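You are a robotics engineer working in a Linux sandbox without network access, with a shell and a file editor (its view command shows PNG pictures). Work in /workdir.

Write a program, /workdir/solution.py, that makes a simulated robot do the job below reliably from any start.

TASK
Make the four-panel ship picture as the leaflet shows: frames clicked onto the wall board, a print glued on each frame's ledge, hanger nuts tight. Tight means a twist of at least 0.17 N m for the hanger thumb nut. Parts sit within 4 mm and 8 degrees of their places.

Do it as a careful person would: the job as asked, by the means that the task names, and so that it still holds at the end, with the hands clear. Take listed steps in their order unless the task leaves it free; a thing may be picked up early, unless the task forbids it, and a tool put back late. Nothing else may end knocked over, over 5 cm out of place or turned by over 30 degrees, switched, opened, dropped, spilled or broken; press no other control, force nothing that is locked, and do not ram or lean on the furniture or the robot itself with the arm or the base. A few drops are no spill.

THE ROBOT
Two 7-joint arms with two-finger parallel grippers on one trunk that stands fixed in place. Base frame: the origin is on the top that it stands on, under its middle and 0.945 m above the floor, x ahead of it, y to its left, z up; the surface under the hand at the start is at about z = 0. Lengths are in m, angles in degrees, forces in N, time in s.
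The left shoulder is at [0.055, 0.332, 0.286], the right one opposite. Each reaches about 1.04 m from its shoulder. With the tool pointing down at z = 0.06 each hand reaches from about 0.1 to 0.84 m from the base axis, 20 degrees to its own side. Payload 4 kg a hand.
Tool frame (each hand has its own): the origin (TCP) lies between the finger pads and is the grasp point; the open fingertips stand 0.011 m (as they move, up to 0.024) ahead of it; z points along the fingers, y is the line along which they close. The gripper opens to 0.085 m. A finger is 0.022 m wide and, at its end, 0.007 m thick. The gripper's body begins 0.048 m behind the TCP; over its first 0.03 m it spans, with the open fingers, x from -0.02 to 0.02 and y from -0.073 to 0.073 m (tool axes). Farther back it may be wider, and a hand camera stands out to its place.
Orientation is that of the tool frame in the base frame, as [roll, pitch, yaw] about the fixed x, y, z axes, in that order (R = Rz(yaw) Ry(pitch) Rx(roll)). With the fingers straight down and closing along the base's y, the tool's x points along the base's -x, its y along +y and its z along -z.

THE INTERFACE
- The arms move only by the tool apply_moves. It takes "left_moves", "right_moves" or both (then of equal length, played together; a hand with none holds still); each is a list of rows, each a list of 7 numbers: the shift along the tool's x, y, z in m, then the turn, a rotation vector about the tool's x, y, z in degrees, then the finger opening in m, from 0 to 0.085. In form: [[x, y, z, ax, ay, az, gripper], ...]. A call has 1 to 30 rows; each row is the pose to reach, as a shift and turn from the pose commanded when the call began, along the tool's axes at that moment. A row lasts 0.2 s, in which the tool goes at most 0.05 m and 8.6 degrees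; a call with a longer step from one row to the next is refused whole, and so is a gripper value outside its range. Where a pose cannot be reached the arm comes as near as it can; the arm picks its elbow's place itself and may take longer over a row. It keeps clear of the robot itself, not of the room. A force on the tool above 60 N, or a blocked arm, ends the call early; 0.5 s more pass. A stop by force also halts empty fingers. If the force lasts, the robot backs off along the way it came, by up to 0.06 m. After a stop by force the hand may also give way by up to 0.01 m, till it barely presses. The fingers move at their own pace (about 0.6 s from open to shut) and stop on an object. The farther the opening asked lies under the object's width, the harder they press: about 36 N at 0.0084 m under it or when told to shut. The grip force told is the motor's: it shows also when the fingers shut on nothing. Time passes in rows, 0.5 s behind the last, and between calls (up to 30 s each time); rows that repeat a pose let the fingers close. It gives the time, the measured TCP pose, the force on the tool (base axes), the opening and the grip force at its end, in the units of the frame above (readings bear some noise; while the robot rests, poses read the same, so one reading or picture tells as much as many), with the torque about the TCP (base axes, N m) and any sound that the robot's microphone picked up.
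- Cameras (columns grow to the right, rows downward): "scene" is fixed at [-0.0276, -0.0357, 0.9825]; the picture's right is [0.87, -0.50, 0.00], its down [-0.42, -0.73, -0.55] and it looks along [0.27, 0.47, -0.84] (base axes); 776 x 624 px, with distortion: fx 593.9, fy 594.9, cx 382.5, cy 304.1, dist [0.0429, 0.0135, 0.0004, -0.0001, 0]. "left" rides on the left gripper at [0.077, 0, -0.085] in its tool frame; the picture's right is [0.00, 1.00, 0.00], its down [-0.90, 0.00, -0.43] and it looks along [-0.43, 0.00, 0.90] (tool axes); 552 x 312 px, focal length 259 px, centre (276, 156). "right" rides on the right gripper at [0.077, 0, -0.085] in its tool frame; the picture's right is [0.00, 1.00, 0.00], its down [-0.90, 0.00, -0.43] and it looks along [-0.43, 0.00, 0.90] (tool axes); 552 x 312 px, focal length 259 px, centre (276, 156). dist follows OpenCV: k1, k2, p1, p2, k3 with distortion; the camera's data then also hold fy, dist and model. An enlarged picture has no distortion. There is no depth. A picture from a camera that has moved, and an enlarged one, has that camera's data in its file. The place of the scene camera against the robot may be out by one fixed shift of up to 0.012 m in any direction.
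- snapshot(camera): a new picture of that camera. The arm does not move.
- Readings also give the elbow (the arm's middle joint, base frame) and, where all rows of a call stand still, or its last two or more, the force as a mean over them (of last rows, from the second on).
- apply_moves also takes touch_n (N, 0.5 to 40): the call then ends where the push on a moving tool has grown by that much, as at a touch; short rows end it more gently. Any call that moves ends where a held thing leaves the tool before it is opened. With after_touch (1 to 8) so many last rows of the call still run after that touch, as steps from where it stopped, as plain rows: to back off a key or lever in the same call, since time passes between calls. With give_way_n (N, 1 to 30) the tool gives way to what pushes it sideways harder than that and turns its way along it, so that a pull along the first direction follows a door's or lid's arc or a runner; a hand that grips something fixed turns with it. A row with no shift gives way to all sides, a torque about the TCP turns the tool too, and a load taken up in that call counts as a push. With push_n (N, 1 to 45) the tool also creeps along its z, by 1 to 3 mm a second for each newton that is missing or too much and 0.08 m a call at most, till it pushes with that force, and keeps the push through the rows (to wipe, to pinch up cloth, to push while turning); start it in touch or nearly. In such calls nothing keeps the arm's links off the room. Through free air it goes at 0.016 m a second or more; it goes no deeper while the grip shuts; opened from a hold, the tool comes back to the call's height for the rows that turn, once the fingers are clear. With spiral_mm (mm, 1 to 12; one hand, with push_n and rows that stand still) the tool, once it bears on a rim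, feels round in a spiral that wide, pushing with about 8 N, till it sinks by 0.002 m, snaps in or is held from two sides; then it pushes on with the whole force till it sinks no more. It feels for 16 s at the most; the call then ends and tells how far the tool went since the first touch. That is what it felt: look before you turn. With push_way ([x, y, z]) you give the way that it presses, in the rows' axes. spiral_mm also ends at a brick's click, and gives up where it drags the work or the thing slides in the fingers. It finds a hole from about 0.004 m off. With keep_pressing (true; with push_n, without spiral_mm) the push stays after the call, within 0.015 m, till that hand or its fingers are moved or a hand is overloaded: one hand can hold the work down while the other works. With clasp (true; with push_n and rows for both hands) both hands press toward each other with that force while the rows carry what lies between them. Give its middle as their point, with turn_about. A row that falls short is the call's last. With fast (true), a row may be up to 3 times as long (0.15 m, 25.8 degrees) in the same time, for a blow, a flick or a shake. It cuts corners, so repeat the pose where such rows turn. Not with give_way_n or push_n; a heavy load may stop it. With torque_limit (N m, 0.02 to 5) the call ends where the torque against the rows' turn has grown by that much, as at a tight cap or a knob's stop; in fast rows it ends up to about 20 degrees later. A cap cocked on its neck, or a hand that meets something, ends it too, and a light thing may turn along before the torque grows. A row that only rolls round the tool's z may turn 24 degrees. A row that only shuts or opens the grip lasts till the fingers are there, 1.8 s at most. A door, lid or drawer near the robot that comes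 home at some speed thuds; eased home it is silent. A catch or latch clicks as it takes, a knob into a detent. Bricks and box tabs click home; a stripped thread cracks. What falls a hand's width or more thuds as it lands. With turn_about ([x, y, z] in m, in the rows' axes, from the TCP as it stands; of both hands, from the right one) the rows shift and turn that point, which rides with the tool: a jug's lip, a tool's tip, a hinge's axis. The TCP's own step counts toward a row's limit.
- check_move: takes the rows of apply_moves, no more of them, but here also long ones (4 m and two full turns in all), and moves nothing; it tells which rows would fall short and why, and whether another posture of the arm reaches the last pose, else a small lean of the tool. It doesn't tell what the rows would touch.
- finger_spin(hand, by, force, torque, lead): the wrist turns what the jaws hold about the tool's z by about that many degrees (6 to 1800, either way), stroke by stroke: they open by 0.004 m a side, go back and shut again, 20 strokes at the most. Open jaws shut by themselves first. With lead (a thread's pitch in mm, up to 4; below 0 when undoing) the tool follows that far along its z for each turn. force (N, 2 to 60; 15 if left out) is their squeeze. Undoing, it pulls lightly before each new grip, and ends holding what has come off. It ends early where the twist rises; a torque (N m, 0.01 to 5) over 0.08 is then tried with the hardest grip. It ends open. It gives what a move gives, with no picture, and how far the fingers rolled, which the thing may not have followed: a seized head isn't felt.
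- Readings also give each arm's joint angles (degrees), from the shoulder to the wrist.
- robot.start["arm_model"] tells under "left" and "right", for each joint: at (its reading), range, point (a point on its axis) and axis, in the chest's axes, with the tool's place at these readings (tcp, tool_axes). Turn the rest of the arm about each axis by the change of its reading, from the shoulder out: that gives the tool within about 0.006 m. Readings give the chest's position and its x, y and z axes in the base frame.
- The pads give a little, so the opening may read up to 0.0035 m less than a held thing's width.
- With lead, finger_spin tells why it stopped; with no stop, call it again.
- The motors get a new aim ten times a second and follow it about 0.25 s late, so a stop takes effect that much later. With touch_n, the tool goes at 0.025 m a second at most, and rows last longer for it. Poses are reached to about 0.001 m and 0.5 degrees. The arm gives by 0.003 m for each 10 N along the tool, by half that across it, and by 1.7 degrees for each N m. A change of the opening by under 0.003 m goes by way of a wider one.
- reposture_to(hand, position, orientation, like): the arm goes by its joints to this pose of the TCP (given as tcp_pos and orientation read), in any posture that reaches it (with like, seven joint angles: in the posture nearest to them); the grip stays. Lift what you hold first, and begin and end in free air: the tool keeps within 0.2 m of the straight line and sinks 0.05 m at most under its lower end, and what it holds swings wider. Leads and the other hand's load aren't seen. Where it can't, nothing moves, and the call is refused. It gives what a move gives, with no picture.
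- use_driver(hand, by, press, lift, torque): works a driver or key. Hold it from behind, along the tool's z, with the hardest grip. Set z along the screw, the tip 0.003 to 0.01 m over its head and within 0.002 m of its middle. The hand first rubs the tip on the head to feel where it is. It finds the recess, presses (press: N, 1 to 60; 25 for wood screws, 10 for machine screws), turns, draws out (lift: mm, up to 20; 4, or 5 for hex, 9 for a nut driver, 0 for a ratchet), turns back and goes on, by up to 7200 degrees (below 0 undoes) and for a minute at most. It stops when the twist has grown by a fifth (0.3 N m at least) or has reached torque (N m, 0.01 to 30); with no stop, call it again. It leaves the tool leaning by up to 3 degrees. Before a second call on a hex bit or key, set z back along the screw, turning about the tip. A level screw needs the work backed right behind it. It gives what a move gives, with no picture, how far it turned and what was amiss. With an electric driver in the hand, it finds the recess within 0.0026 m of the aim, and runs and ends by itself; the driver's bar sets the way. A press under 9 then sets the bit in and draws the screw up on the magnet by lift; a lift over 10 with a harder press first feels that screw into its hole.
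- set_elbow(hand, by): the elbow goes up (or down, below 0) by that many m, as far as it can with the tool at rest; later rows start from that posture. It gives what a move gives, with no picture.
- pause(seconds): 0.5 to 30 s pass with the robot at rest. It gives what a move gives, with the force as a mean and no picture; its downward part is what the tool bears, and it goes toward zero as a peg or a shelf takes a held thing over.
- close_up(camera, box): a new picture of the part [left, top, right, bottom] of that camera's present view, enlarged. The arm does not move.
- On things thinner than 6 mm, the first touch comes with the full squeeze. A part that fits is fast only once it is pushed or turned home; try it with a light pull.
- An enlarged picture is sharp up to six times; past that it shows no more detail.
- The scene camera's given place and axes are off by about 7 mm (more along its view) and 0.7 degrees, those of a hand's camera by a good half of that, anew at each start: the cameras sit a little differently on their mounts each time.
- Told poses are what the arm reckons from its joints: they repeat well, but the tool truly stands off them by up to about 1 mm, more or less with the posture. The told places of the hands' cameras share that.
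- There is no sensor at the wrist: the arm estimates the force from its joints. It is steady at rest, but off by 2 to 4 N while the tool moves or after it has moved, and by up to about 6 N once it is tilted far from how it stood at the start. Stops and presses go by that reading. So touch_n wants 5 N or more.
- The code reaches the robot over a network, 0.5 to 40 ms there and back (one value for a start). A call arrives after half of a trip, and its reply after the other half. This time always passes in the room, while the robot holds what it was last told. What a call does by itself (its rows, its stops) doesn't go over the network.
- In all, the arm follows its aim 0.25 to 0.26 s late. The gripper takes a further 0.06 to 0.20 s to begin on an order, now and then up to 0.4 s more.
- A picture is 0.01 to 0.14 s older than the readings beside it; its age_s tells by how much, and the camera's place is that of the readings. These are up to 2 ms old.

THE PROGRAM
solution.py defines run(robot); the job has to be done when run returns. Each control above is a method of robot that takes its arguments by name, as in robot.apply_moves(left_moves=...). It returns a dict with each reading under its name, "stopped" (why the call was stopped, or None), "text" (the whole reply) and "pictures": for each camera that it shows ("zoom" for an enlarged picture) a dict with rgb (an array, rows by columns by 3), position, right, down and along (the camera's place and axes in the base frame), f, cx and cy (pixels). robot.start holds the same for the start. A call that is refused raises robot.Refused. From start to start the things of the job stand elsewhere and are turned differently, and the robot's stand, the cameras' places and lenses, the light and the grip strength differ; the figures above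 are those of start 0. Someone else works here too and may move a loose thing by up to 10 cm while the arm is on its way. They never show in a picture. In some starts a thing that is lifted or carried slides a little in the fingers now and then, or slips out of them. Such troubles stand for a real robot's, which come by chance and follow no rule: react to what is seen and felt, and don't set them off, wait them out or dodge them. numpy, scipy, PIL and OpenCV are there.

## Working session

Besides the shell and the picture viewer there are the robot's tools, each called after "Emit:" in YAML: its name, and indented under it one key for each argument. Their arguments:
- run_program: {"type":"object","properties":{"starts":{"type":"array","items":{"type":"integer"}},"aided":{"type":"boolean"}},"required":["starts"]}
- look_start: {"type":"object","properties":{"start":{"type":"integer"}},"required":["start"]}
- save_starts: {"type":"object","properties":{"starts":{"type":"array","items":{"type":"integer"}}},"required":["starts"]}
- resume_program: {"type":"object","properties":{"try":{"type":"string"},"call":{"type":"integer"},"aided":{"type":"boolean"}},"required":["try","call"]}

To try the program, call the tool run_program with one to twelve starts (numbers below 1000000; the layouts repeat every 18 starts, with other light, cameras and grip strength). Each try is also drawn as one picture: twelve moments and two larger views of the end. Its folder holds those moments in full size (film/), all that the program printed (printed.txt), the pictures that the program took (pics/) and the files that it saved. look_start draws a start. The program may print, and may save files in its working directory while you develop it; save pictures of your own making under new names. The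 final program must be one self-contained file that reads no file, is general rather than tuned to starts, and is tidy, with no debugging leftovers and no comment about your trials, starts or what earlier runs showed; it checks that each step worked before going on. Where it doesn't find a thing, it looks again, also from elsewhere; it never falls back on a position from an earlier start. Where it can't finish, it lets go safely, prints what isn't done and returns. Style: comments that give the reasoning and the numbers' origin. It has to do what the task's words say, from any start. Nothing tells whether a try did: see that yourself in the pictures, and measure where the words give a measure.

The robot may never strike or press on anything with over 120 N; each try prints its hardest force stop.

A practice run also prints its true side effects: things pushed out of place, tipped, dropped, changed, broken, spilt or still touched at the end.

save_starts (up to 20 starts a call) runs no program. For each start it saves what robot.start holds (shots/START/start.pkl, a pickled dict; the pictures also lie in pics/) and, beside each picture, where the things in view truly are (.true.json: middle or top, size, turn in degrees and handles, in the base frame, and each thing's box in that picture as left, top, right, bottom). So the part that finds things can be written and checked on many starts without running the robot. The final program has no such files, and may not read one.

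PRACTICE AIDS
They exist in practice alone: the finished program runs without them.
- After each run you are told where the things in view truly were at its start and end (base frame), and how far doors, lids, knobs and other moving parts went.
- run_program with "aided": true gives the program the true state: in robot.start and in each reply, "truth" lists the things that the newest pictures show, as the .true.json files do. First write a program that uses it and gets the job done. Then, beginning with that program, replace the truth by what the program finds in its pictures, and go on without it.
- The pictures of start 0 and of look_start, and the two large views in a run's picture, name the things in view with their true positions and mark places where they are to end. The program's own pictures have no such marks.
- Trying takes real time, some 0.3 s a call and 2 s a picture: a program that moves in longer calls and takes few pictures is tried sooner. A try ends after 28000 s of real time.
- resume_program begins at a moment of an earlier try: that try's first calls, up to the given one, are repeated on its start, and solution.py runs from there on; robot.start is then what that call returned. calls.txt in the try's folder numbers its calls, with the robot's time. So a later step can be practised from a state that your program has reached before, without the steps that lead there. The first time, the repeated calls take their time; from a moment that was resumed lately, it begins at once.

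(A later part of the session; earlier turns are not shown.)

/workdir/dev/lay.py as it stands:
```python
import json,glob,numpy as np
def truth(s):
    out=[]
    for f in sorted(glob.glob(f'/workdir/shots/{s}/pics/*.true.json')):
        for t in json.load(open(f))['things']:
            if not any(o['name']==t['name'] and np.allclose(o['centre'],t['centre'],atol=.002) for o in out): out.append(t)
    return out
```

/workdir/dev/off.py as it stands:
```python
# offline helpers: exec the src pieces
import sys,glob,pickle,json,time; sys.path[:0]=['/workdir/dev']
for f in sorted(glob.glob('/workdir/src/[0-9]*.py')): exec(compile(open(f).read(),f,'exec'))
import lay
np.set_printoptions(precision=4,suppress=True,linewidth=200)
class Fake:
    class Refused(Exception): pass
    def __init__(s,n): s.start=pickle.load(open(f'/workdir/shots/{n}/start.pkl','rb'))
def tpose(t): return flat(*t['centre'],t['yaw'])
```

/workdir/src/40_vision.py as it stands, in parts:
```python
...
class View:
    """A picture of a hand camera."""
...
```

```bash
cd /workdir; cat src/20_kin.py; cat dev/mk.sh dev/dbg.py dev/dbg2.py dev/bench.py; ls dev runs | head -100
```

```text
# ---------------------------------------------------------------- kinematics and room

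def tip_ahead(opening):
    """How far the fingertips stand ahead of the TCP: they swing on 57 mm links."""
    return np.sqrt(0.0571 ** 2 - (opening / 2 - 0.0049) ** 2) - 0.0327


class Chain:
    """One arm's joints. Stretched upright, their axes alternate between z and y."""

    ELBOWS = np.array([0.0, -20, 20, -45, 45, -70, 70])  # third-joint angles to choose from

    def __init__(self, start, side):
        model = start["arm_model"][side]
        points = np.vstack([model["point"], model["tcp"]]) + start["chest position"]
        axes = np.array(model["axis"], float)
        for i in range(7):
            back = Rotation.from_rotvec(-model["at"][i] * axes[i] / norm(axes[i]), degrees=True)
            points[i + 1:] = points[i] + back.apply(points[i + 1:] - points[i])
            axes[i:] = back.apply(axes[i:])
        self.signs = np.sign(axes.sum(axis=1))
        self.limits = np.array(model["range"], float)
        self.foot = points[0]
        self.links = np.diff(points, axis=0)

    def forward(self, joints):
        """Places of the joints (n, 7, 3) and poses of the tool (n, 4, 4)."""
        joints = np.atleast_2d(joints)
        pose, places = shift(*self.foot)[None].repeat(len(joints), 0), []
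        for i in range(7):
            places.append(pose[:, :3, 3])
            pose = pose @ turn("zy"[i % 2], self.signs[i] * joints[:, i]) @ shift(*self.links[i])
        return np.stack(places, 1), pose @ turn("z", 180)

    def solve(self, poses, elbow, flip):
        """Joint angles for tool poses, given the third joint and the wrist's sense (+1 or -1).

        Closed form: the distance of the wrist fixes joint 4, its direction joints 1 and 2, and
        what is left of the turn joints 5 to 7. All three arguments broadcast; NaN is no reach.
        """
        upper, fore = self.links[1:3, 2].sum(), self.links[3:5, 2].sum()
        a, b = self.links[0:2, 1].sum(), self.links[2:4, 1].sum()  # sideways steps in the arm
        wrist = poses[..., :3, 3] - poses[..., :3, 2] * self.links[5:, 2].sum()
        x, y, z = np.moveaxis(wrist - self.foot - UP * self.links[0, 2], -1, 0)
        t3 = np.radians(elbow * self.signs[2])
        rest = x * x + y * y + z * z - a * a - b * b - upper ** 2 - fore ** 2 - 2 * a * b * np.cos(t3)
        u, v = 2 * upper * fore, 2 * a * fore * np.sin(t3)
        with np.errstate(invalid="ignore"):
            t4 = np.arctan2(v, u) + np.arccos(rest / np.hypot(u, v))
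            vx = fore * np.sin(t4) * np.cos(t3) - b * np.sin(t3)
            vy = fore * np.sin(t4) * np.sin(t3) + b * np.cos(t3) + a
            out = np.sqrt(x * x + y * y - vy * vy)
        t2 = np.arctan2(out, z) - np.arctan2(vx, upper + fore * np.cos(t4))
        t1 = np.arctan2(y, x) - np.arctan2(vy, out)
        first = np.degrees(np.broadcast_arrays(t1, t2, t3, t4))
        arm = turn("z", first[0]) @ turn("y", first[1]) @ turn("z", first[2]) @ turn("y", first[3])
        w = np.swapaxes(arm[..., :3, :3], -1, -2) @ (poses @ turn("z", 180))[..., :3, :3]
        last = np.degrees(np.broadcast_arrays(
            np.arctan2(flip * w[..., 1, 2], flip * w[..., 0, 2]),
            flip * np.arccos(np.clip(w[..., 2, 2], -1, 1)),
            np.arctan2(flip * w[..., 2, 1], -flip * w[..., 2, 0])))
        return wrap(np.stack(np.broadcast_arrays(*first, *last), -1) * self.signs)

    def slack(self, joints):
        """Degrees to the nearest stop; a nearly stretched elbow or wrist counts as one."""
        room = np.minimum(joints - self.limits[:, 0], self.limits[:, 1] - joints).min(-1)
        stretched = np.minimum(joints[..., 3] - 15, np.abs(joints[..., 5]) - 8)
        return np.nan_to_num(np.minimum(room, stretched), nan=-1.0)


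# The arm is covered with balls, rows of (x, y, z, radius). Six each lie along upper arm and
# forearm; those of wrist, gripper body and cameras are in the tool frame.
LINK_RADII = [0.052, 0.046, 0.046, 0.048, 0.055, 0.068, 0.055, 0.044, 0.042, 0.042, 0.05, 0.056]
HAND_BALLS = np.array([
    [0, 0, -0.26, 0.044], [0, 0, -0.21, 0.042], [0, 0, -0.16, 0.042], [0, 0, -0.12, 0.043],
    [0, 0, -0.085, 0.039], [0.052, 0.026, -0.155, 0.026], [0.052, -0.026, -0.155, 0.026],
    [0.05, 0, -0.11, 0.02], [0.083, 0, -0.096, 0.024]])
BODY_BALLS = len(LINK_RADII) + len(HAND_BALLS)  # all further ones are fingers or what they hold
NO_LOAD = np.empty((0, 4))


def hand_balls(opening, load=NO_LOAD):
    half, tip = opening / 2, tip_ahead(opening)
    finger = [[0, 0.03 + 0.55 * half, -0.055, 0.022], [0, half + 0.012, tip - 0.048, 0.017],
              [0, half + 0.004, tip - 0.024, 0.011]]
    finger += [[x, half + 0.0035, tip - 0.004, 0.004] for x in (-0.007, 0, 0.007)]
    return np.vstack([HAND_BALLS, finger, np.multiply(finger, [1, -1, 1, 1]), load])


def fingertips(tools, *openings):
    """Corners of the fingers' ends, for one tool pose or several."""
    corners = [[x, side * (opening / 2 + y), tip_ahead(opening), 1] for opening in openings
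               for x in (-0.011, 0.011) for y in (0, 0.007) for side in (1, -1)]
    return (corners @ np.swapaxes(tools, -1, -2))[..., :3]


def box_balls(pose, size):
    """Balls that roughly fill a box."""
    radius = max(min(size) / 2, 0.008)
    rows = [np.linspace(-1, 1, int(s / 0.04) + 2) * (s - radius) / 2 if s > 2.1 * radius else [0] for s in size]
    return np.array([[*carry(pose, point), radius] for point in itertools.product(*rows)])


def to_segment(points, a, b):
    a, b = np.asarray(a, float), np.asarray(b, float)
    along = np.clip(((points - a) * (b - a)).sum(-1) / ((b - a) ** 2).sum(-1), 0, 1)
    return norm(points - a - along[..., None] * (b - a))


def to_box(points, pose, size):
    beyond = np.abs(carry(inverse(pose), points)) - np.divide(size, 2)
    return norm(np.maximum(beyond, 0)) + np.minimum(beyond.max(-1), 0)


class Room:
    """What the arms have to keep clear of."""

    CLUTTER = 0.04  # no flat thing on the bench stands higher: a frame on the board is 0.036

    def __init__(self):
        self.leaflet = None  # middle of its foot, x pointing to the wall behind it
        self.things = []
        self.arms = []

    def over(self, thing):
        """The things that reach higher than this one, and so may hide a part of it."""
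        return [t for t in self.things if t is not thing and t.top > thing.top]

    def under(self, thing, pose):
        """The thing, and all that lies lower than it does at that pose."""
        return [t for t in self.things if t is thing or t.top < pose[2, 3] - thing.size[2] / 2 + 0.002]

    def distance(self, points, skip):
        """From points to the wall, the leaflets, the robot's mast and the standing bottle."""
        # Until the leaflet is seen, it may stand anywhere along a wall that is close by.
        foot = shift(0.39) if self.leaflet is None else self.leaflet
        x, y, z = np.moveaxis(carry(inverse(foot), points), -1, 0)
        # The sheet, 0.42 wide, leans back at 62 degrees up to 0.265; its stand reaches 0.193 back
        # to the wall. The leaflet of the next job begins 0.8 to the right.
        beside = -1.0 if self.leaflet is None else np.minimum(np.abs(y) - 0.212, y + 0.8)
        found = np.maximum(np.maximum(0.475 * z - 0.88 * x, z - 0.268), beside)
        found = np.minimum(found, foot[0, 3] + 0.195 - points[..., 0])
        if self.leaflet is not None:
            found = np.minimum(found, 1.0 - y)  # the side wall
        for a, b, radius in (([0.06, 0, 0.09], [-0.08, 0, 0.07], 0.05),
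                             ([0, 0, 0.1], [-0.25, 0, 0.95], 0.04),
                             ([-0.15, -0.05, 0.95], [-0.15, 0.05, 0.95], 0.13)):
            found = np.minimum(found, to_segment(points, a, b) - radius)
        for thing in self.things:
            if thing.size[2] > self.CLUTTER and thing not in skip:
                found = np.minimum(found, to_box(points, thing.pose, thing.size))
        return found

    def clearance(self, arm, joints, balls, working=False, skip=()):
        """Least free distance for each posture.

        On the way the whole arm has to stay over the clutter. When working, fingers and load may go
        down between the things; those in skip are the ones that they are meant to touch.
        """
        places, tool = arm.chain.forward(joints)
        along = np.linspace(0, 1, 7)[1:, None]
        links = [places[:, None, i] + along * (places[:, None, i + 2] - places[:, None, i])
                 for i in (1, 3)]
        hand = balls[:, :3] @ np.swapaxes(tool[:, :3, :3], 1, 2) + tool[:, None, :3, 3]
        points = np.concatenate(links + [hand], 1)
        radii = np.r_[LINK_RADII, balls[:, 3]]
        found = self.distance(points, skip)
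        for other in self.arms:
            if other is arm:
                column = to_segment(hand, arm.chain.foot * [1, 1, 0], places[0, 1]) - 0.055
                upper = to_segment(hand, places[:, None, 1], places[:, None, 3]) - 0.055
                found[:, len(LINK_RADII):] = np.minimum(found[:, len(LINK_RADII):],
                                                        np.minimum(column, upper))
            else:  # an arm in skip is going to be parked by then
                for a, b, radius in other.capsules(other.home if other in skip else other.joints):
                    found = np.minimum(found, to_segment(points, a, b) - radius)
        if not working:
            return (np.minimum(found, points[..., 2] - self.CLUTTER) - radii).min(1)
        found[:, :BODY_BALLS] = np.minimum(found, points[..., 2] - 0.015)[:, :BODY_BALLS]
        for thing in self.things:
            if thing not in skip:
                # Next to low things, whose places are well known, 8 mm less room will do.
                near = to_box(hand, thing.pose, thing.size) + 0.008
                found[:, len(LINK_RADII):] = np.minimum(found[:, len(LINK_RADII):], near)
        return (found - radii).min(1)
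#!/bin/bash
# mk.sh [experiment.py] : program + debugging + experiment -> solution.py
cd /workdir; cat src/[0-9]*.py dev/dbg.py dev/dbg2.py "$@" > solution.py; python3 -c "import ast;ast.parse(open('solution.py').read())"

# ================= development only
import builtins, time, pickle, json, os
_log=None
def log(*a):
    global _log
    if _log is None: _log=open('log.txt','w')
    builtins.print(*a,file=_log,flush=True)
np.set_printoptions(precision=4,suppress=True,linewidth=200)
class Spy:
    def __init__(s,robot): s.r=robot; s.start=robot.start; s.Refused=robot.Refused; s.n=0; s.last=robot.start; s.truth=robot.start.get('truth'); s.t0=time.time(); s.alltruth={}
    def __getattr__(s,name):
        f=getattr(s.r,name)
        def g(**kw):
            t=time.time()
            if s.n>globals().get('MAXCALLS',9999): raise Enough()
            try: r=f(**kw)
            except s.Refused as e: log('   REFUSED',name,str(e)[:200]); raise
            s.n+=1; s.last=r
            if r.get('truth'):
                s.truth=r['truth']
                for u in s.truth: s.alltruth[u['name'],tuple(np.round(u['centre'][:2],2))]=u
            if name in('snapshot','close_up'): log(f'  #{s.n} {name} {kw.get("camera")}'); return r
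            h=kw.get('hand') or ('right' if 'right_moves' in kw else 'left')
            o={k:v for k,v in kw.items() if k not in('hand','position','orientation','like','left_moves','right_moves')}
            rows=kw.get(h+'_moves'); what=f'{len(rows)}r{np.round(np.array(rows[-1])*[1e3,1e3,1e3,1,1,1,1e3],1).tolist()}' if rows else ''
            if 'like' in kw: what='dq=%.0f'%np.abs(np.array(kw['like'])-r[h+'_joint angles']).max()
            extra=[l[:260] for l in r['text'].split('\n') if l and not l.startswith(('left_','right_','chest','time_s','left joints allow','right joints allow'))]
            log(f"  #{s.n} {h[0]} t={r['time_s']:.0f} {name[:6]} {what} {o or ''} p={np.round(np.array(r[h+'_tcp_pos'])*1e3,1).tolist()} f={r[h+'_ft_force']} w={r[h+'_gripper_width']*1e3:.1f} gf={r[h+'_grip_force']} tz={r[h+'_ft_torque'][2]} q={np.round(r[h+'_joint angles']).astype(int).tolist()} {extra or ''}")
            return r
        return g
def truths(robot,name): return [t for t in robot.truth if name in t['name']]
def tr(robot,name): log('   TRUTH',[(t['name'],t['centre'],t.get('yaw'),t.get('tilt')) for t in truths(robot,name)])
def tpose(t): return flat(*t['centre'],t['yaw'])
def resumed(robot,s):
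    if 'arm_model' not in robot.start:
        st=pickle.load(open(f'/workdir/shots/{s}/start.pkl','rb'))
        robot.start={**robot.pause(seconds=.5),'arm_model':st['arm_model'],'truth':robot.start.get('truth')}
def keep(arm,pic,tag):
    arm.robot.k=getattr(arm.robot,'__dict__').get('k',0)+1
    d={k:v for k,v in pic.items() if k!='rgb'}; d['png']=cv2.imencode('.png',pic['rgb'])[1]
    pickle.dump(dict(pic=d,tool=arm.pose,opening=arm.opening,side=arm.side,truth=arm.robot.truth,tag=tag),open('k%03d_%s.pkl'%(arm.robot.k,tag),'wb'))

_picture=Arm.picture; _vn=[0]
def _pic(self,kind=None,pose=None):
    v=_picture(self,kind,pose)
    if not hasattr(v,'n'):
        r=self.robot.last; p=list(r['pictures'].values())[0]; v.n=self.robot.n
        d={k:x for k,x in p.items() if k!='rgb'}; d['png']=cv2.imencode('.png',p['rgb'])[1]
        pickle.dump(dict(pic=d,tool=self.pose,opening=self.opening,side=self.side,truth=r.get('truth'),tag='v',mount=self.mount,tint=self.tint,kind=kind and kind.name,pose=pose),open('k%04d_v.pkl'%v.n,'wb'))
    return v
Arm.picture=_pic

# ---- job debugging: logs, state for resuming
import traceback
RESUME=None
class Enough(BaseException): pass
MAXCALLS=1300; MAXPRINT=14; _np=[0]
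def print(*a):
    log('PRINT',*a); _np[0]+=1
    if _np[0]>MAXPRINT: raise Enough()
    if sys.exc_info()[0] not in(None,Trouble): log(traceback.format_exc())
KINDS=dict(BOARD=BOARD,FRAME=FRAME,PRINT=PRINT,HANGER=HANGER,NUT=NUT,BOTTLE=BOTTLE,HANGER_REST=HANGER_REST,PRINT_REST=PRINT_REST,LEAFLET=LEAFLET)
class Pk(pickle.Pickler):
    def persistent_id(s,o):
        if isinstance(o,Kind): return next((k for k,v in KINDS.items() if v is o),None) or ('framed',[float(l[0][:,0].mean()) for l in o.loops[9:]])
        if isinstance(o,Spy): return 'robot'
        if isinstance(o,type) and o.__name__ in('Job','Arm','Room','Scout','Thing','Chain','Grip') and o is globals()[o.__name__]: return o.__name__
class Un(pickle.Unpickler):
    def persistent_load(s,k): return framed(k[1]) if type(k) is tuple else s.robot if k=='robot' else KINDS.get(k) or globals()[k]
import sys,types
def _reg():
    m=sys.modules.setdefault(Job.__module__,types.ModuleType(Job.__module__))
    for k in('Job','Arm','Room','Scout','Thing','Chain','Grip'): setattr(m,k,globals()[k])
def nearest(robot,name,p):
    c=[u for u in robot.truth or [] if 'size' in u and name.split()[-1] in u['name'] and ('rest' in u['name'])==('rest' in name) and ('print' not in name or u['name']==name)]
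    return min(c,key=lambda u:norm(np.array(u['centre'])-p[:3,3]),default=None)
_match=View.match
def _m(self,kind,pose,reach,*a,**k):
    r=_match(self,kind,pose,reach,*a,**k); f=sys._getframe(1).f_code.co_name
    if f=='locate': f=sys._getframe(2).f_code.co_name
    if f not in('find','calibrate','fit_mount','<listcomp>','find_leaflet') or f=='<listcomp>' and sys._getframe(2).f_code.co_name!='fit_mount':
        d=inverse(pose)@r[1]; s=f'    ~{f} {kind.name} n={len(r[0].points)} share={r[2]:.2f} d={np.round(d[:3,3]*1e3,1).tolist()} r={np.round(rotvec_of(d),1).tolist()}'
        u=nearest(self.arm.robot,kind.name if kind is not PRINT else ' print',r[1]) if kind is not PRINT else min([u for u in self.arm.robot.truth or [] if u['name'].endswith(' print')],key=lambda u:norm(np.array(u['centre'])-r[1][:3,3]),default=None)
        if u: s+=f" | vs truth {np.round((r[1][:3,3]-u['centre'])*1e3,1).tolist()} yaw {wrap(yaw_of(r[1])-u['yaw'],kind.period):.1f} tilt {tilt_of(r[1]):.0f}/{u['tilt']}"
        log(s)
    return r
View.match=_m
_tu=Arm.true_up
def _t(self,pose):
    e=lambda: (np.round((self.pose-pose)[:3,3]*1e3,1).tolist(),np.round(rotvec_of(inverse(pose)@self.pose),1).tolist())
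    a=e(); _tu(self,pose); log('    ~true_up',a,'->',e())
Arm.true_up=_t
_pick=Mover.pick
def _p(self,thing,plan):
    if plan.arm: log(f'    ~pick {thing.name} at {np.round(thing.pose[:3,3],3).tolist()} {plan.arm.side} cost {plan.cost:.0f} tilt {180-tilt_of(plan.pose):.0f} final {plan.grip.final}')
    return _pick(self,thing,plan)
Mover.pick=_p
_feel=Job.feel
def _f(self,*a):
    r=_feel(self,*a); log('    ~feel high %.1f'%(r[1]*1e3)); return r
Job.feel=_f
def report(job):
    robot=job.arms[0].robot; robot.snapshot(camera='scene'); b=[u for u in robot.truth or [] if u['name']=='wall board']
    if not b: return
    B=inverse(flat(*b[0]['centre'][:2],0,b[0]['yaw']))
    log('    ~on board:',[(u['name'].split()[-2][:5],*np.round(carry(B,u['centre'])*1e3).astype(int).tolist(),round(wrap(u['yaw']-b[0]['yaw'])),u['tilt']) for u in robot.truth if 'tilt' in u and u is not b[0] and (np.abs(carry(B,u['centre'])[:2])<[.185,.11]).all()])
_seek=Scout.seek; _miss=[0]
def _sk(self,thing):
    log('    ~seek',thing.name,np.round(thing.pose[:3,3],3).tolist()); r=_seek(self,thing)
    if not r:
        log('PRINT (lost %s)'%thing.name); _miss[0]+=1
        if _miss[0]>2: raise Enough()
    return r
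Scout.seek=_sk
def run(robot):
  try:
    _reg(); spy=Spy(robot)
    if RESUME:
        u=Un(open(RESUME,'rb')); u.robot=spy; job,i,spy.n,start=u.load(); spy.start=start
    else: job,i=Job(spy),0
    steps=job.steps()
    while i<len(steps):
        Pk(open('state%02d_call%d.pkl'%(i,spy.n),'wb')).dump((job,i,spy.n,spy.start))
        log('STEP',i,steps[i][0],'call',spy.n,'t',round(spy.last.get('time_s',0)))
        if 'SKIP' in globals() and i in SKIP: i+=1; continue
        if 'HOOK' in globals() and HOOK(job,i): return
        if not job.attempt(*steps[i]): log('FAILED'); break
        if i==0:
            for t in job.room.things:
                if t.kind is not PRINT_REST and spy.alltruth: log('    ~'+cmp(spy,t))
            json.dump([u for u in spy.alltruth.values() if 'yaw' in u],open('truth.json','w'))
        i+=1
    job.attempt('clear',job.clear_hands); report(job); log('END',i,len(steps))
  except Enough: log('ENOUGH')
  except Exception: log(traceback.format_exc())
def cmp(robot,t):
    c=[u for u in robot.alltruth.values() if 'size' in u and (t.name.split()[-1] in u['name'])and('rest' in u['name'])==('rest' in t.name) and (t.kind is not PRINT or u['name']==t.name)]
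    if not c: return f'{t.name} ? {t.pose[:3,3]}'
    u=min(c,key=lambda u:norm(np.array(u['centre'][:2])-t.pose[:2,3]))
    return f"{t.name}: d={np.round((t.pose[:3,3]-u['centre'])*1e3,1).tolist()} yaw {wrap(yaw_of(t.pose)-u['yaw'],360 if t.kind is PRINT else t.kind.period):.1f} tilt {tilt_of(t.pose):.0f}/{u['tilt']}"
# bench.py kind [variant.py] : match from perturbed true poses on logged views
import sys; want=sys.argv[1]; var=sys.argv[2:]; sys.argv=['','034_start54']
exec(open('/workdir/dev/k.py').read().split("if __name__")[0])
RUNS=sorted(r for p in os.environ.get('RUNS','034').split() for r in glob.glob('/workdir/runs/%s*'%p)) if (os:=__import__('os')) else 0
for f in var: exec(open(f).read() if f.endswith('.py') else f)
def cases():
    out=[]
    for d in RUNS:
        fs=sorted(glob.glob(d+'/k*_v.pkl')); mounts={}
        for f in fs:
            k=pickle.load(open(f,'rb')); mounts[k['side']]=k['mount']
        for i,f in enumerate(fs):
            k=pickle.load(open(f,'rb'))
            if k['kind']==want or i<5:
                c=[u for u in k['truth'] or [] if u['name'] in KIND and KIND[u['name']].name==want and u['tilt']<=1]
                if k['kind']==want: c=sorted(c,key=lambda u:norm(u['centre']-k['pose'][:3,3]))[:1]; c=[u for u in c if norm(u['centre']-k['pose'][:3,3])<.02]
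                for u in c: out.append((d,int(f[-10:-6]),u,mounts[k['side']],'far' if i<5 else 'held' if u['centre'][2]>.045 else 'near'))
    return out
def one(c):
    d,n,u,mount,tag=c; v=view(d,n); v.arm.mount=mount; kind=NAMES[want]; P=tpose(u); rng=np.random.default_rng(n); res=[]
    if kind is BOARD: P[2,3]=.007
    if tag=='far' and v.shows(carry(P,kind.points)).mean()<.9 or tag=='near' and abs(P[2,3]-.025)<.002 and kind is FRAME: return []
    for j in range(3):
        g=P@nudge(np.r_[rng.uniform(-.004,.004,2)*[tag!='held',1],rng.uniform(-.002,.002)*(tag=='held'),0,0,rng.uniform(-2,2)*(tag!='held')])
        try: m,p,s=v.match(kind,g,.006 if tag!='far' else .004,SLIDING if tag=='far' else RESTING if tag=='near' else LOOSE,(),(inverse(v.tool)@g)[[0,2,1],:3] if tag=='held' else None)
        except Trouble: continue
        res.append((tag,d[-11:],n,norm((p-P)[:3,3])*1e3,s))
        if os.environ.get('V') and res[-1][3]>3.2: print(res[-1],np.round((inverse(P)@p)[:3,3]*1e3,1),np.round(rotvec_of(inverse(P)@p),1),np.round((inverse(P)@g)[:3,3]*1e3,1))
    return res
import multiprocessing as mp; cv2.setNumThreads(1)
with mp.Pool(2) as Pl: R=sum(Pl.map(one,cases(),4),[])
for tag in('far','near','held'):
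    r=[x for x in R if x[0]==tag]
    if not r: continue
    e=np.array([x[3] for x in r]); s=np.array([x[4] for x in r]); bad=e>(4 if tag=='far' else 3.2)
    print('%-4s n=%3d bad %3d  med err %.1f  share good min/5%%/med %s bad max/med %s'%(tag,len(r),bad.sum(),np.median(e),np.round(np.percentile(s[~bad],[0,5,50]),2),np.round(np.percentile(s[bad],[100,50]),2) if bad.any() else ''),list(dict.fromkeys((x[1][-2:],x[2]) for x,b in zip(r,bad) if b))[:8])
dev:
bench.py
cam.py
data.py
dbg.py
dbg2.py
drawlay.py
dry.py
e1.py
e2.py
e3.py
e4.py
e5.py
e6.py
e7.py
ed.py
ev.sh
extra.json
feas.py
g1.py
g2.py
g3.py
geo.py
k.py
kin.py
kk.py
kt.py
last.sh
lay.py
lg.sh
m0L.npy
mk.sh
mont.py
motif.py
motif2.py
off.py
prints.pkl
r.py
s.sh
t.py
t_b.py
t_b2.py
t_c.py
t_c2.py
t_l.py
t_res.py
t_s.py
t_sh.py
t_sv.py
v.sh
var.py
x0.py
x_slip.py
xl.py

runs:
002_start0
003_start0
004_start0
005_start0
006_start0
007_start0
008_start0
009_start0
010_start0
011_start0
012_start6
013_start0
014_start0
015_start0
016_start0
017_start0
018_start0
019_start0
020_start0
021_start0
022_start11
022_start12
022_start14
022_start3
022_start6
022_start9
023_start0
024_start29
025_start19
025_start24
025_start26
025_start30
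025_start32
026_start36
027_start36
028_start36
029_start36
030_start36
031_start36
032_start0
032_start36
032_start54
032_start72
032_start90
```

```bash
cd /workdir; cat dev/k.py dev/kk.py dev/kt.py dev/s.sh dev/v.sh; ls runs | tail -30
```

```text
# k.py run n n n : show logged views with the kind's model drawn where it was expected
exec(open('/workdir/dev/data.py').read())
d=glob.glob('/workdir/runs/%s*'%sys.argv[1])[0]; ims=[]
NAMES={k.name:k for k in(BOARD,FRAME,PRINT,HANGER,NUT,BOTTLE)}
def view(d,n):
    k=loadk('%s/k%04d_v.pkl'%(d,n)); a=FA(None); a.mount=k['mount']; a.tint=k['tint']; a.opening=k['opening']; a.held=None; v=View(k['pic'],a); v.k=k; return v
if __name__=='__main__':
    for n in sys.argv[2:]:
        v=view(d,int(n.strip('p'))); ims.append(draw(v,NAMES[v.k['kind']],v.k['pose'],sc=700/v.rgb.shape[1]) if v.k['kind'] and 'p' not in n else cv2.resize(v.rgb,None,fx=700/v.rgb.shape[1],fy=700/v.rgb.shape[1],interpolation=cv2.INTER_CUBIC))
    show(ims,cols=2)
# kk.py name run:n run:n ... : views (gamma) with true pose drawn; suffix p = plain
import sys; A=sys.argv[1:]; sys.argv=['','035']
exec(open('/workdir/dev/k.py').read().split("if __name__")[0])
for a in A[1:]:
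    r,n=a.split(':'); v=view(glob.glob('/workdir/runs/%s*'%r)[0],int(n.strip('pg'))); v.rgb=255*(v.rgb/255)**.6; sc=760/v.rgb.shape[1]
    if 'p' in n: ims.append(cv2.resize(v.rgb,None,fx=sc,fy=sc,interpolation=cv2.INTER_CUBIC)); continue
    c=[u for u in v.k['truth'] if A[0] in u['name']]; p=v.k['pose'] if v.k['pose'] is not None else v.tool
    u=min(c,key=lambda u:norm(u['centre']-p[:3,3])); kind=KIND[u['name']]; P=p if 'g' in n else tpose(u)
    if kind is BOARD: P[2,3]=.007
    ims.append(draw(v,kind,P,sc=sc))
show(ims,cols=2)
# kt.py run name n n : views with the TRUE pose of the nearest such thing drawn
exec(open('/workdir/dev/k.py').read().split("if __name__")[0])
for n in sys.argv[3:]:
    v=view(d,int(n)); c=[u for u in v.k['truth'] if sys.argv[2] in u['name']]; p=v.k['pose'] if v.k['pose'] is not None else v.tool
    u=min(c,key=lambda u:norm(u['centre']-p[:3,3])); kind=KIND[u['name']]; P=tpose(u)
    if kind is BOARD: P[2,3]=.007
    v.rgb=255*(v.rgb/255)**.7; ims.append(draw(v,kind,P,sc=760/v.rgb.shape[1]))
show(ims,cols=2)
#!/bin/bash
# s.sh run-prefix : short summary of each start
for d in /workdir/runs/$1*; do echo "== $(basename $d) $(grep '^STEP' $d/log.txt | tail -1) | $(tail -1 $d/log.txt | cut -c1-100)"; grep -a "^PRINT\|^FAILED\|Error\|REFUSED\|on board\|thud\|crack" $d/log.txt | cut -c1-${2:-420}; done
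#!/bin/bash
# v.sh run from to [width] : log between STEP from and STEP to, tidied
d=$(ls -d /workdir/runs/$1* | head -1); awk -v a=$2 -v b=$3 '/^STEP/{on=($2>=a&&$2<=b)} on' $d/log.txt | grep -v "repost dq=[0-9]* *p.*\] $\|snapshot\|close_up" | sed "s/ q=\[[^]]*\]//; s/[\"']stopped in row [0-9]* ([a-z]* hand): the force on the tool changed by as much.*/TOUCH/; s/stopped in row/row/; s/apply_ //; s/-0\.0,/0,/g; s/ 0\.0,/ 0,/g; s/\[0\.0,/[0,/; s/{'touch_n': \([0-9]*\)}/T\1/; s/, /,/g" | cut -c1-${4:-200}
031_start36
032_start0
032_start36
032_start54
032_start72
032_start90
033_start54
033_start55
033_start56
033_start57
033_start60
033_start65
034_start54
034_start55
034_start56
034_start57
034_start59
034_start60
035_start109
035_start110
035_start112
035_start113
035_start115
035_start116
035_start118
035_start119
035_start120
035_start122
035_start125
035_start54
```

```bash
cd /workdir; OMP_NUM_THREADS=1 RUNS="034 035" timeout 560 python3 dev/bench.py frame
```

```text
far  n=285 bad  10  med err 1.3  share good min/5%/med [0.58 0.71 0.87] bad max/med [0.85 0.67] [('59', 9), ('12', 8), ('13', 6), ('13', 8), ('16', 8), ('18', 9), ('20', 8)]
near n=384 bad   9  med err 1.1  share good min/5%/med [0.65 0.72 0.82] bad max/med [0.82 0.71] [('54', 104), ('55', 82), ('09', 57), ('09', 105), ('10', 76)]
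held n=108 bad   2  med err 1.1  share good min/5%/med [0.61 0.65 0.77] bad max/med [0.67 0.66] [('55', 72), ('10', 85)]
```

```bash
cd /workdir; OMP_NUM_THREADS=1 python3 dev/kk.py frame 035_start125:93p 035_start125:93 035_start109:57p 035_start109:57 035_start110:76p 035_start110:76; cat dev/data.py
```

```text
exec(open('/workdir/dev/off.py').read())
def loadk(f):
    d=pickle.load(open(f,'rb')); d['pic']['rgb']=cv2.imdecode(d['pic'].pop('png'),1); return d
def ks(run,tag='*'): return [loadk(f) for f in sorted(glob.glob(f'/workdir/runs/{run}/k???_{tag}.pkl'))]
RUNS=['024_start29']+['025_start%d'%s for s in(19,24,26,30,32)]
def show(ims,out='/workdir/v/m.png',cols=3,w=None):
    ims=[np.dstack([i]*3) if i.ndim==2 else i for i in ims]; ims=[np.clip(i,0,255).astype(np.uint8) for i in ims]
    if w: ims=[cv2.resize(i,(w,int(i.shape[0]*w/i.shape[1])),interpolation=cv2.INTER_AREA if w<i.shape[1] else cv2.INTER_CUBIC) for i in ims]
    h=max(i.shape[0] for i in ims); W=max(i.shape[1] for i in ims); ims=[np.pad(i,((0,h-i.shape[0]),(0,W-i.shape[1]),(0,0))) for i in ims]
    while len(ims)%cols: ims.append(np.zeros_like(ims[0]))
    cv2.imwrite(out,np.vstack([np.hstack(ims[i:i+cols]) for i in range(0,len(ims),cols)])[:,:,::-1])
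class FA:
    def __init__(s,room): s.room=room; s.mount=np.eye(4); s.tint=np.ones(3); s.held=None
def views(run,tag='*',arms=None):
    room=Room(); arms=arms or {h:FA(room) for h in('left','right')}; out=[]
    for k in ks(run,tag):
        a=arms[k['side']]; a.pose=k['tool']; a.opening=k['opening']; v=View(k['pic'],a); v.k=k; out.append(v)
    return out
KIND={'wall board':BOARD,'small box frame':FRAME,'brass wall hanger':HANGER,'hanger thumb nut':NUT,'small glue bottle':BOTTLE,'hanger rest':HANGER_REST,**{n+' print':PRINT for n in('bow','rock','wave','stern')}}
def things(run):
    out=[]
    for t in pickle.load(open(f'/workdir/runs/{run}/truth.pkl','rb')):
        if t['name'] in KIND:
            k=KIND[t['name']]; p=tpose(t)
            if k is BOARD: p[2,3]=.007
            if k is PRINT: p[2,3]=.0205
            if k is BOTTLE: p[2,3]=.0625
            if k is HANGER_REST: p=p@turn('z',90)
            th=Thing(k,p); th.name=t['name']; th.t=t; out.append(th)
    return out
def draw(v,kind,pose,im=None,sc=1,col=(0,255,0)):
    if im is None: im=cv2.resize(v.rgb,None,fx=sc,fy=sc,interpolation=cv2.INTER_CUBIC).clip(0,255).astype(np.uint8)
    P=carry(pose,v.edges(kind,pose,())[0]); ok=slice(None)
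    for u in (v.pixels(P[ok])+.5)*sc-.5: cv2.circle(im,tuple(np.int32(u*16)),12,col,-1,cv2.LINE_AA,4)
    return im
```

View /workdir/v/m.png

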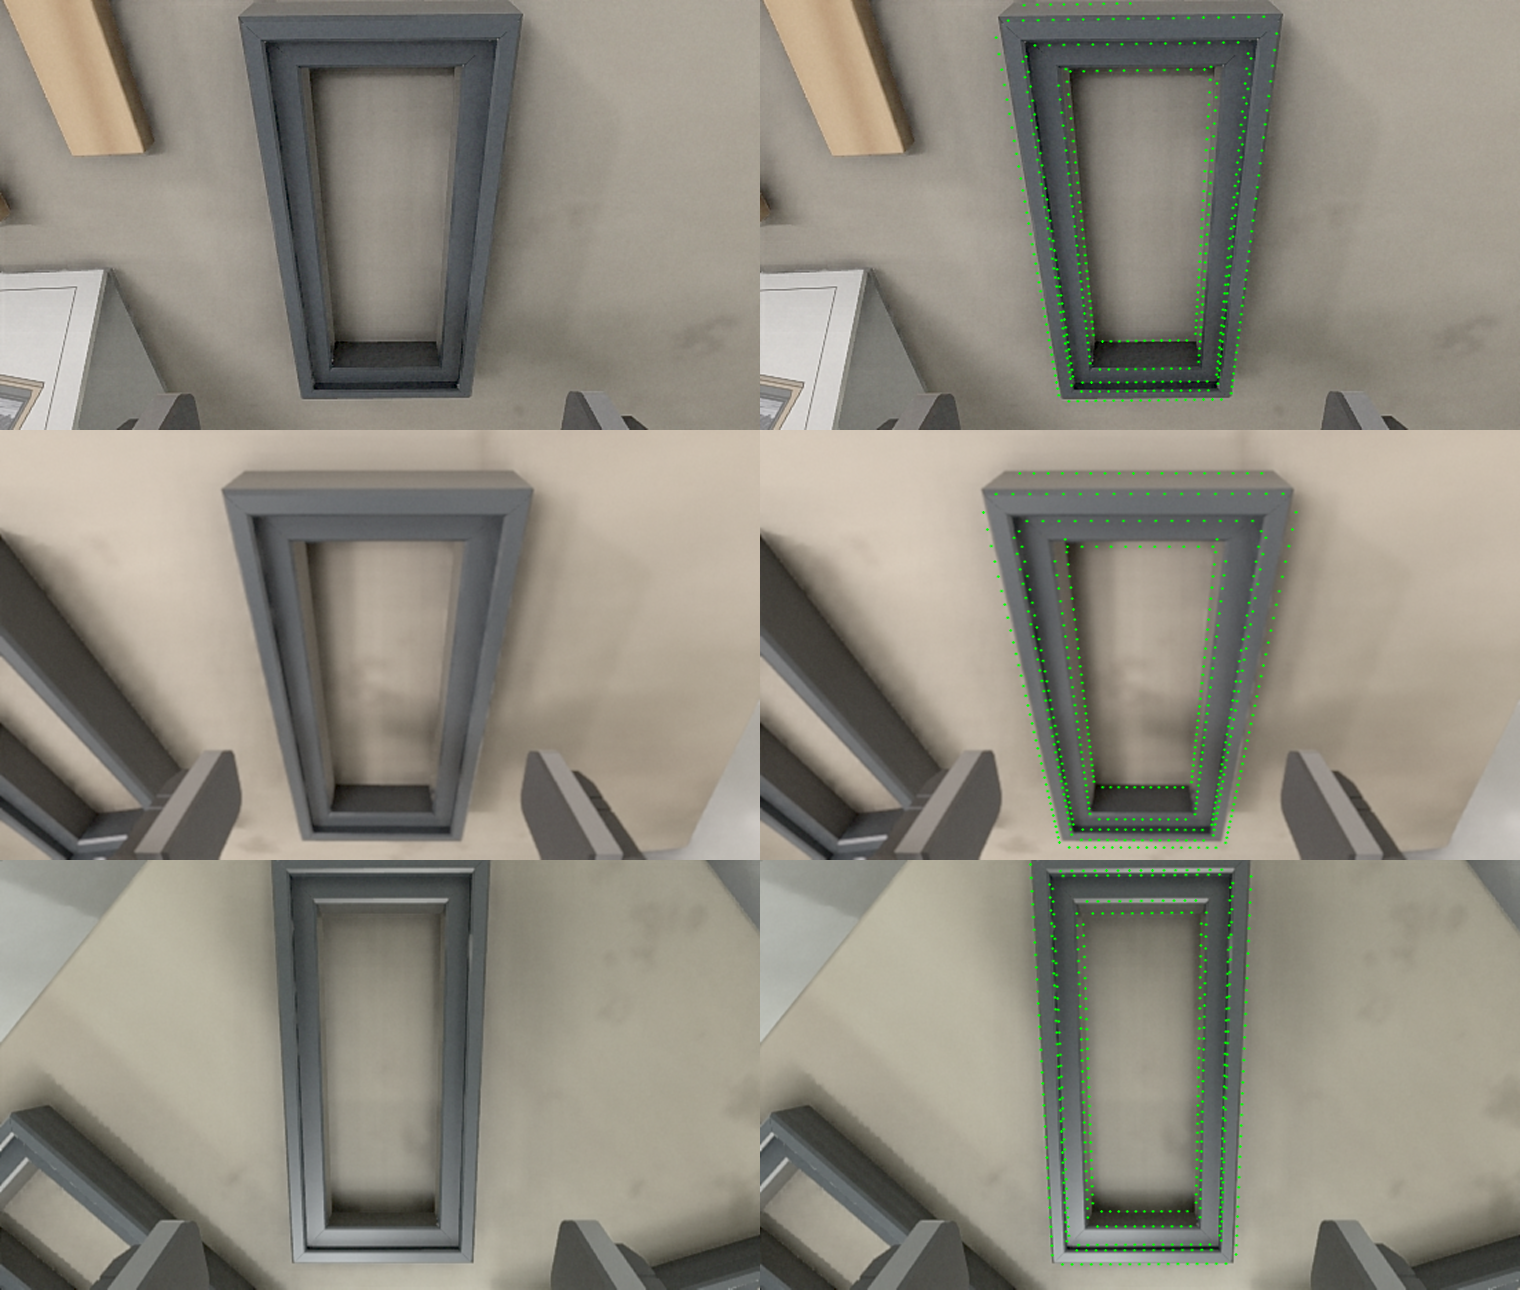

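```bash
cd /workdir; cat dev/off.py dev/ed.py; cat > /tmp/var1.py <<'E'
_prof=View.profiles
def _p(self,kind,pose,reach,things):
    m,o,c=_prof(self,kind,pose,reach,things)
    M=m.across.T@(m.across*m.weights[:,None]); w=m.weights/(((m.across@M)*m.across).sum(1)+BAL*m.weights.sum())
    m.weights=w*m.weights.sum()/w.sum(); return m,o,c
View.profiles=_p
E
export OMP_NUM_THREADS=1 RUNS="034 035"; time V=1 python3 dev/bench.py frame 'BAL=0.02' /tmp/var1.py
```

```text
# offline helpers: exec the src pieces
import sys,glob,pickle,json,time; sys.path[:0]=['/workdir/dev']
for f in sorted(glob.glob('/workdir/src/[0-9]*.py')): exec(compile(open(f).read(),f,'exec'))
import lay
np.set_printoptions(precision=4,suppress=True,linewidth=200)
class Fake:
    class Refused(Exception): pass
    def __init__(s,n): s.start=pickle.load(open(f'/workdir/shots/{n}/start.pkl','rb'))
def tpose(t): return flat(*t['centre'],t['yaw'])
def sub(f,a,b,n=1):
    import glob
    f=glob.glob('/workdir/src/%s*.py'%f)[0] if f.isdigit() else f
    s=open(f).read(); assert a in s,(f,a); open(f,'w').write(s.replace(a,b,n))
def cut(f,a,z,b):
    "replace from a up to (not including) z"
    import glob
    f=glob.glob('/workdir/src/%s*.py'%f)[0] if f.isdigit() else f
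    s=open(f).read(); i=s.index(a); j=s.index(z,i+len(a)) if z else len(s); open(f,'w').write(s[:i]+b+s[j:])
('near', '034_start54', 104, np.float64(6.664263035682983), np.float64(0.7738583556722116)) [ 0.7  6.5 -1.1] [ 0.4 -0.2  0.3] [2.7 1.5 0. ]
('held', '034_start55', 72, np.float64(6.6001602395401955), np.float64(0.666426241891596)) [ 0.   5.6 -3.5] [-0.5  0.3  0. ] [0.  3.6 1.6]
('near', '35_start109', 105, np.float64(5.935301639649026), np.float64(0.6902628516126105)) [-0.9  5.8 -0.8] [-0.3 -0.2  0.5] [1.1 3.9 0. ]
('near', '35_start109', 105, np.float64(5.804396722231301), np.float64(0.6934016130805728)) [-0.9  5.6 -1.1] [-0.5 -0.   0.4] [ 0.9 -1.7  0. ]
('far', '35_start112', 8, np.float64(7.224002291472662), np.float64(0.5341342682461416)) [-5.   5.2  0. ] [ 0.   0.  -0.2] [-1.4  3.9  0. ]
('far', '35_start112', 8, np.float64(5.040468989810549), np.float64(0.5198541927795483)) [-5.   0.5  0. ] [ 0.   0.  -0.4] [-3.1 -0.2  0. ]
('far', '35_start113', 6, np.float64(3.53753666434792), np.float64(0.9398988314313425)) [-3.  -1.8  0. ] [ 0.   0.  -0.1] [ 0.3 -1.3  0. ]
('far', '35_start113', 6, np.float64(4.402198636812146), np.float64(0.856174503887631)) [ 4.  -1.8  0. ] [0.  0.  0.1] [3.9 1.1 0. ]
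('far', '35_start113', 6, np.float64(3.5295758355800455), np.float64(0.9398984030030951)) [-3.  -1.8  0. ] [ 0.   0.  -0.1] [ 1.4 -3.   0. ]
('far', '35_start113', 8, np.float64(3.6601942700209165), np.float64(0.9001029599367772)) [-2. -3.  0.] [0.  0.  0.7] [ 3.  -0.9  0. ]
('far', '35_start113', 8, np.float64(7.401690314828028), np.float64(0.8357409045621298)) [-6.6 -3.3  0. ] [ 0.   0.  -0.3] [-3.1 -0.2  0. ]
('far', '35_start113', 8, np.float64(3.2466478128621215), np.float64(0.8850713467826107)) [1.9 2.6 0. ] [ 0.   0.  -0.2] [-1.4  3.9  0. ]
('far', '35_start113', 8, np.float64(3.243324886558773), np.float64(0.8937919688202159)) [1.9 2.6 0. ] [ 0.   0.  -0.3] [ 3.  -0.9  0. ]
('far', '35_start113', 8, np.float64(3.2313808692705366), np.float64(0.8931252510121483)) [1.9 2.6 0. ] [ 0.   0.  -0.2] [-3.1 -0.2  0. ]
('far', '35_start120', 8, np.float64(8.531312055786907), np.float64(0.7593340929943244)) [0.2 8.5 0. ] [0.  0.  0.4] [-1.4  3.9  0. ]
('far', '35_start122', 11, np.float64(3.975174062849349), np.float64(0.9776986470273326)) [-3.9  0.6  0. ] [0. 0. 0.] [-3. -0.  0.]
('far', '35_start122', 11, np.float64(3.9732319278347394), np.float64(0.9780576748624494)) [-3.9  0.6  0. ] [0. 0. 0.] [-2.8  3.4  0. ]
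('near', '034_start55', 82, np.float64(7.067319169272902), np.float64(0.8043133374458509)) [ 0.3  7.  -1.2] [0.3 0.3 0.3] [4.  2.8 0. ]
('far', '034_start59', 9, np.float64(6.081137145069256), np.float64(0.6494408394274395)) [-3.5  5.   0. ] [ 0.   0.  -0.7] [1.7 3.3 0. ]
('far', '034_start59', 9, np.float64(6.130238091246873), np.float64(0.6553901019678608)) [-3.7  4.9  0. ] [ 0.   0.  -0.6] [-3.8 -0.5  0. ]
('far', '35_start109', 6, np.float64(3.5843061120324005), np.float64(0.8031992640859307)) [-1.7 -3.2  0. ] [ 0.   0.  -0.3] [ 0.3 -1.3  0. ]
('far', '35_start109', 6, np.float64(3.4621805143464934), np.float64(0.7956779335453601)) [-1.7 -3.   0. ] [ 0.   0.  -0.3] [3.9 1.1 0. ]
('far', '35_start109', 6, np.float64(3.5872898890097793), np.float64(0.8132979204461596)) [-1.7 -3.2  0. ] [ 0.   0.  -0.3] [ 1.4 -3.   0. ]
('near', '35_start109', 57, np.float64(5.033851377498606), np.float64(0.5556465427507263)) [ 1.  -4.9  0. ] [-0.   0.5  0.2] [ 1.5 -0.3  0. ]
('near', '35_start109', 57, np.float64(5.0155459664023), np.float64(0.562229176556686)) [ 1.  -4.9  0. ] [-0.   0.5  0.2] [-0.8 -2.7  0. ]
('near', '35_start109', 57, np.float64(5.01211685323439), np.float64(0.5602002977776829)) [ 1.  -4.9 -0. ] [0.  0.5 0.2] [-1.7 -1.3  0. ]
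('near', '35_start110', 76, np.float64(8.144800403075681), np.float64(0.7207110988816673)) [ 0.4  8.1 -0.6] [ 0.7  0.6 -0.3] [2.5 3.9 0. ]
('far', '35_start113', 8, np.float64(3.6335248096594004), np.float64(0.9200877367618427)) [3.5 1.1 0. ] [ 0.   0.  -0.3] [-1.4  3.9  0. ]
('far', '35_start113', 8, np.float64(3.640460209282959), np.float64(0.91538022880196)) [3.5 1.1 0. ] [ 0.   0.  -0.3] [ 3.  -0.9  0. ]
('far', '35_start113', 8, np.float64(3.6331751200844074), np.float64(0.9155417627656025)) [3.5 1.1 0. ] [ 0.   0.  -0.3] [-3.1 -0.2  0. ]
('far', '35_start116', 8, np.float64(5.920706480486961), np.float64(0.6267717851385233)) [-4.2  4.1  0. ] [ 0.   0.  -0.1] [-1.4  3.9  0. ]
('far', '35_start116', 8, np.float64(4.767001782340165), np.float64(0.8114981891999941)) [-4.3 -2.1  0. ] [ 0.   0.  -0.1] [-3.1 -0.2  0. ]
('far', '35_start118', 9, np.float64(5.200099288279502), np.float64(0.5857882902925603)) [-4.4  2.8  0. ] [ 0.   0.  -0.3] [-3.8 -0.5  0. ]
('far', '35_start122', 6, np.float64(3.3999660078134566), np.float64(0.9550429611718166)) [-3.3 -0.6  0. ] [0.  0.  1.2] [ 0.3 -1.3  0. ]
('far', '35_start122', 6, np.float64(3.621006177863987), np.float64(0.8612268960573067)) [ 3.6 -0.5  0. ] [0.  0.  1.4] [3.9 1.1 0. ]
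('far', '35_start122', 6, np.float64(3.4073870011089125), np.float64(0.955042949052895)) [-3.4 -0.6  0. ] [0.  0.  1.2] [ 1.4 -3.   0. ]
far  n=285 bad  10  med err 1.3  share good min/5%/med [0.61 0.7  0.86] bad max/med [0.86 0.65] [('59', 9), ('12', 8), ('13', 6), ('13', 8), ('16', 8), ('18', 9), ('20', 8)]
near n=384 bad   8  med err 1.2  share good min/5%/med [0.62 0.7  0.82] bad max/med [0.8  0.69] [('54', 104), ('55', 82), ('09', 57), ('09', 105), ('10', 76)]
held n=108 bad   1  med err 1.0  share good min/5%/med [0.56 0.63 0.79] bad max/med [0.67 0.67] [('55', 72)]
real	0m17.557s
user	0m31.057s
sys	0m1.459s
```

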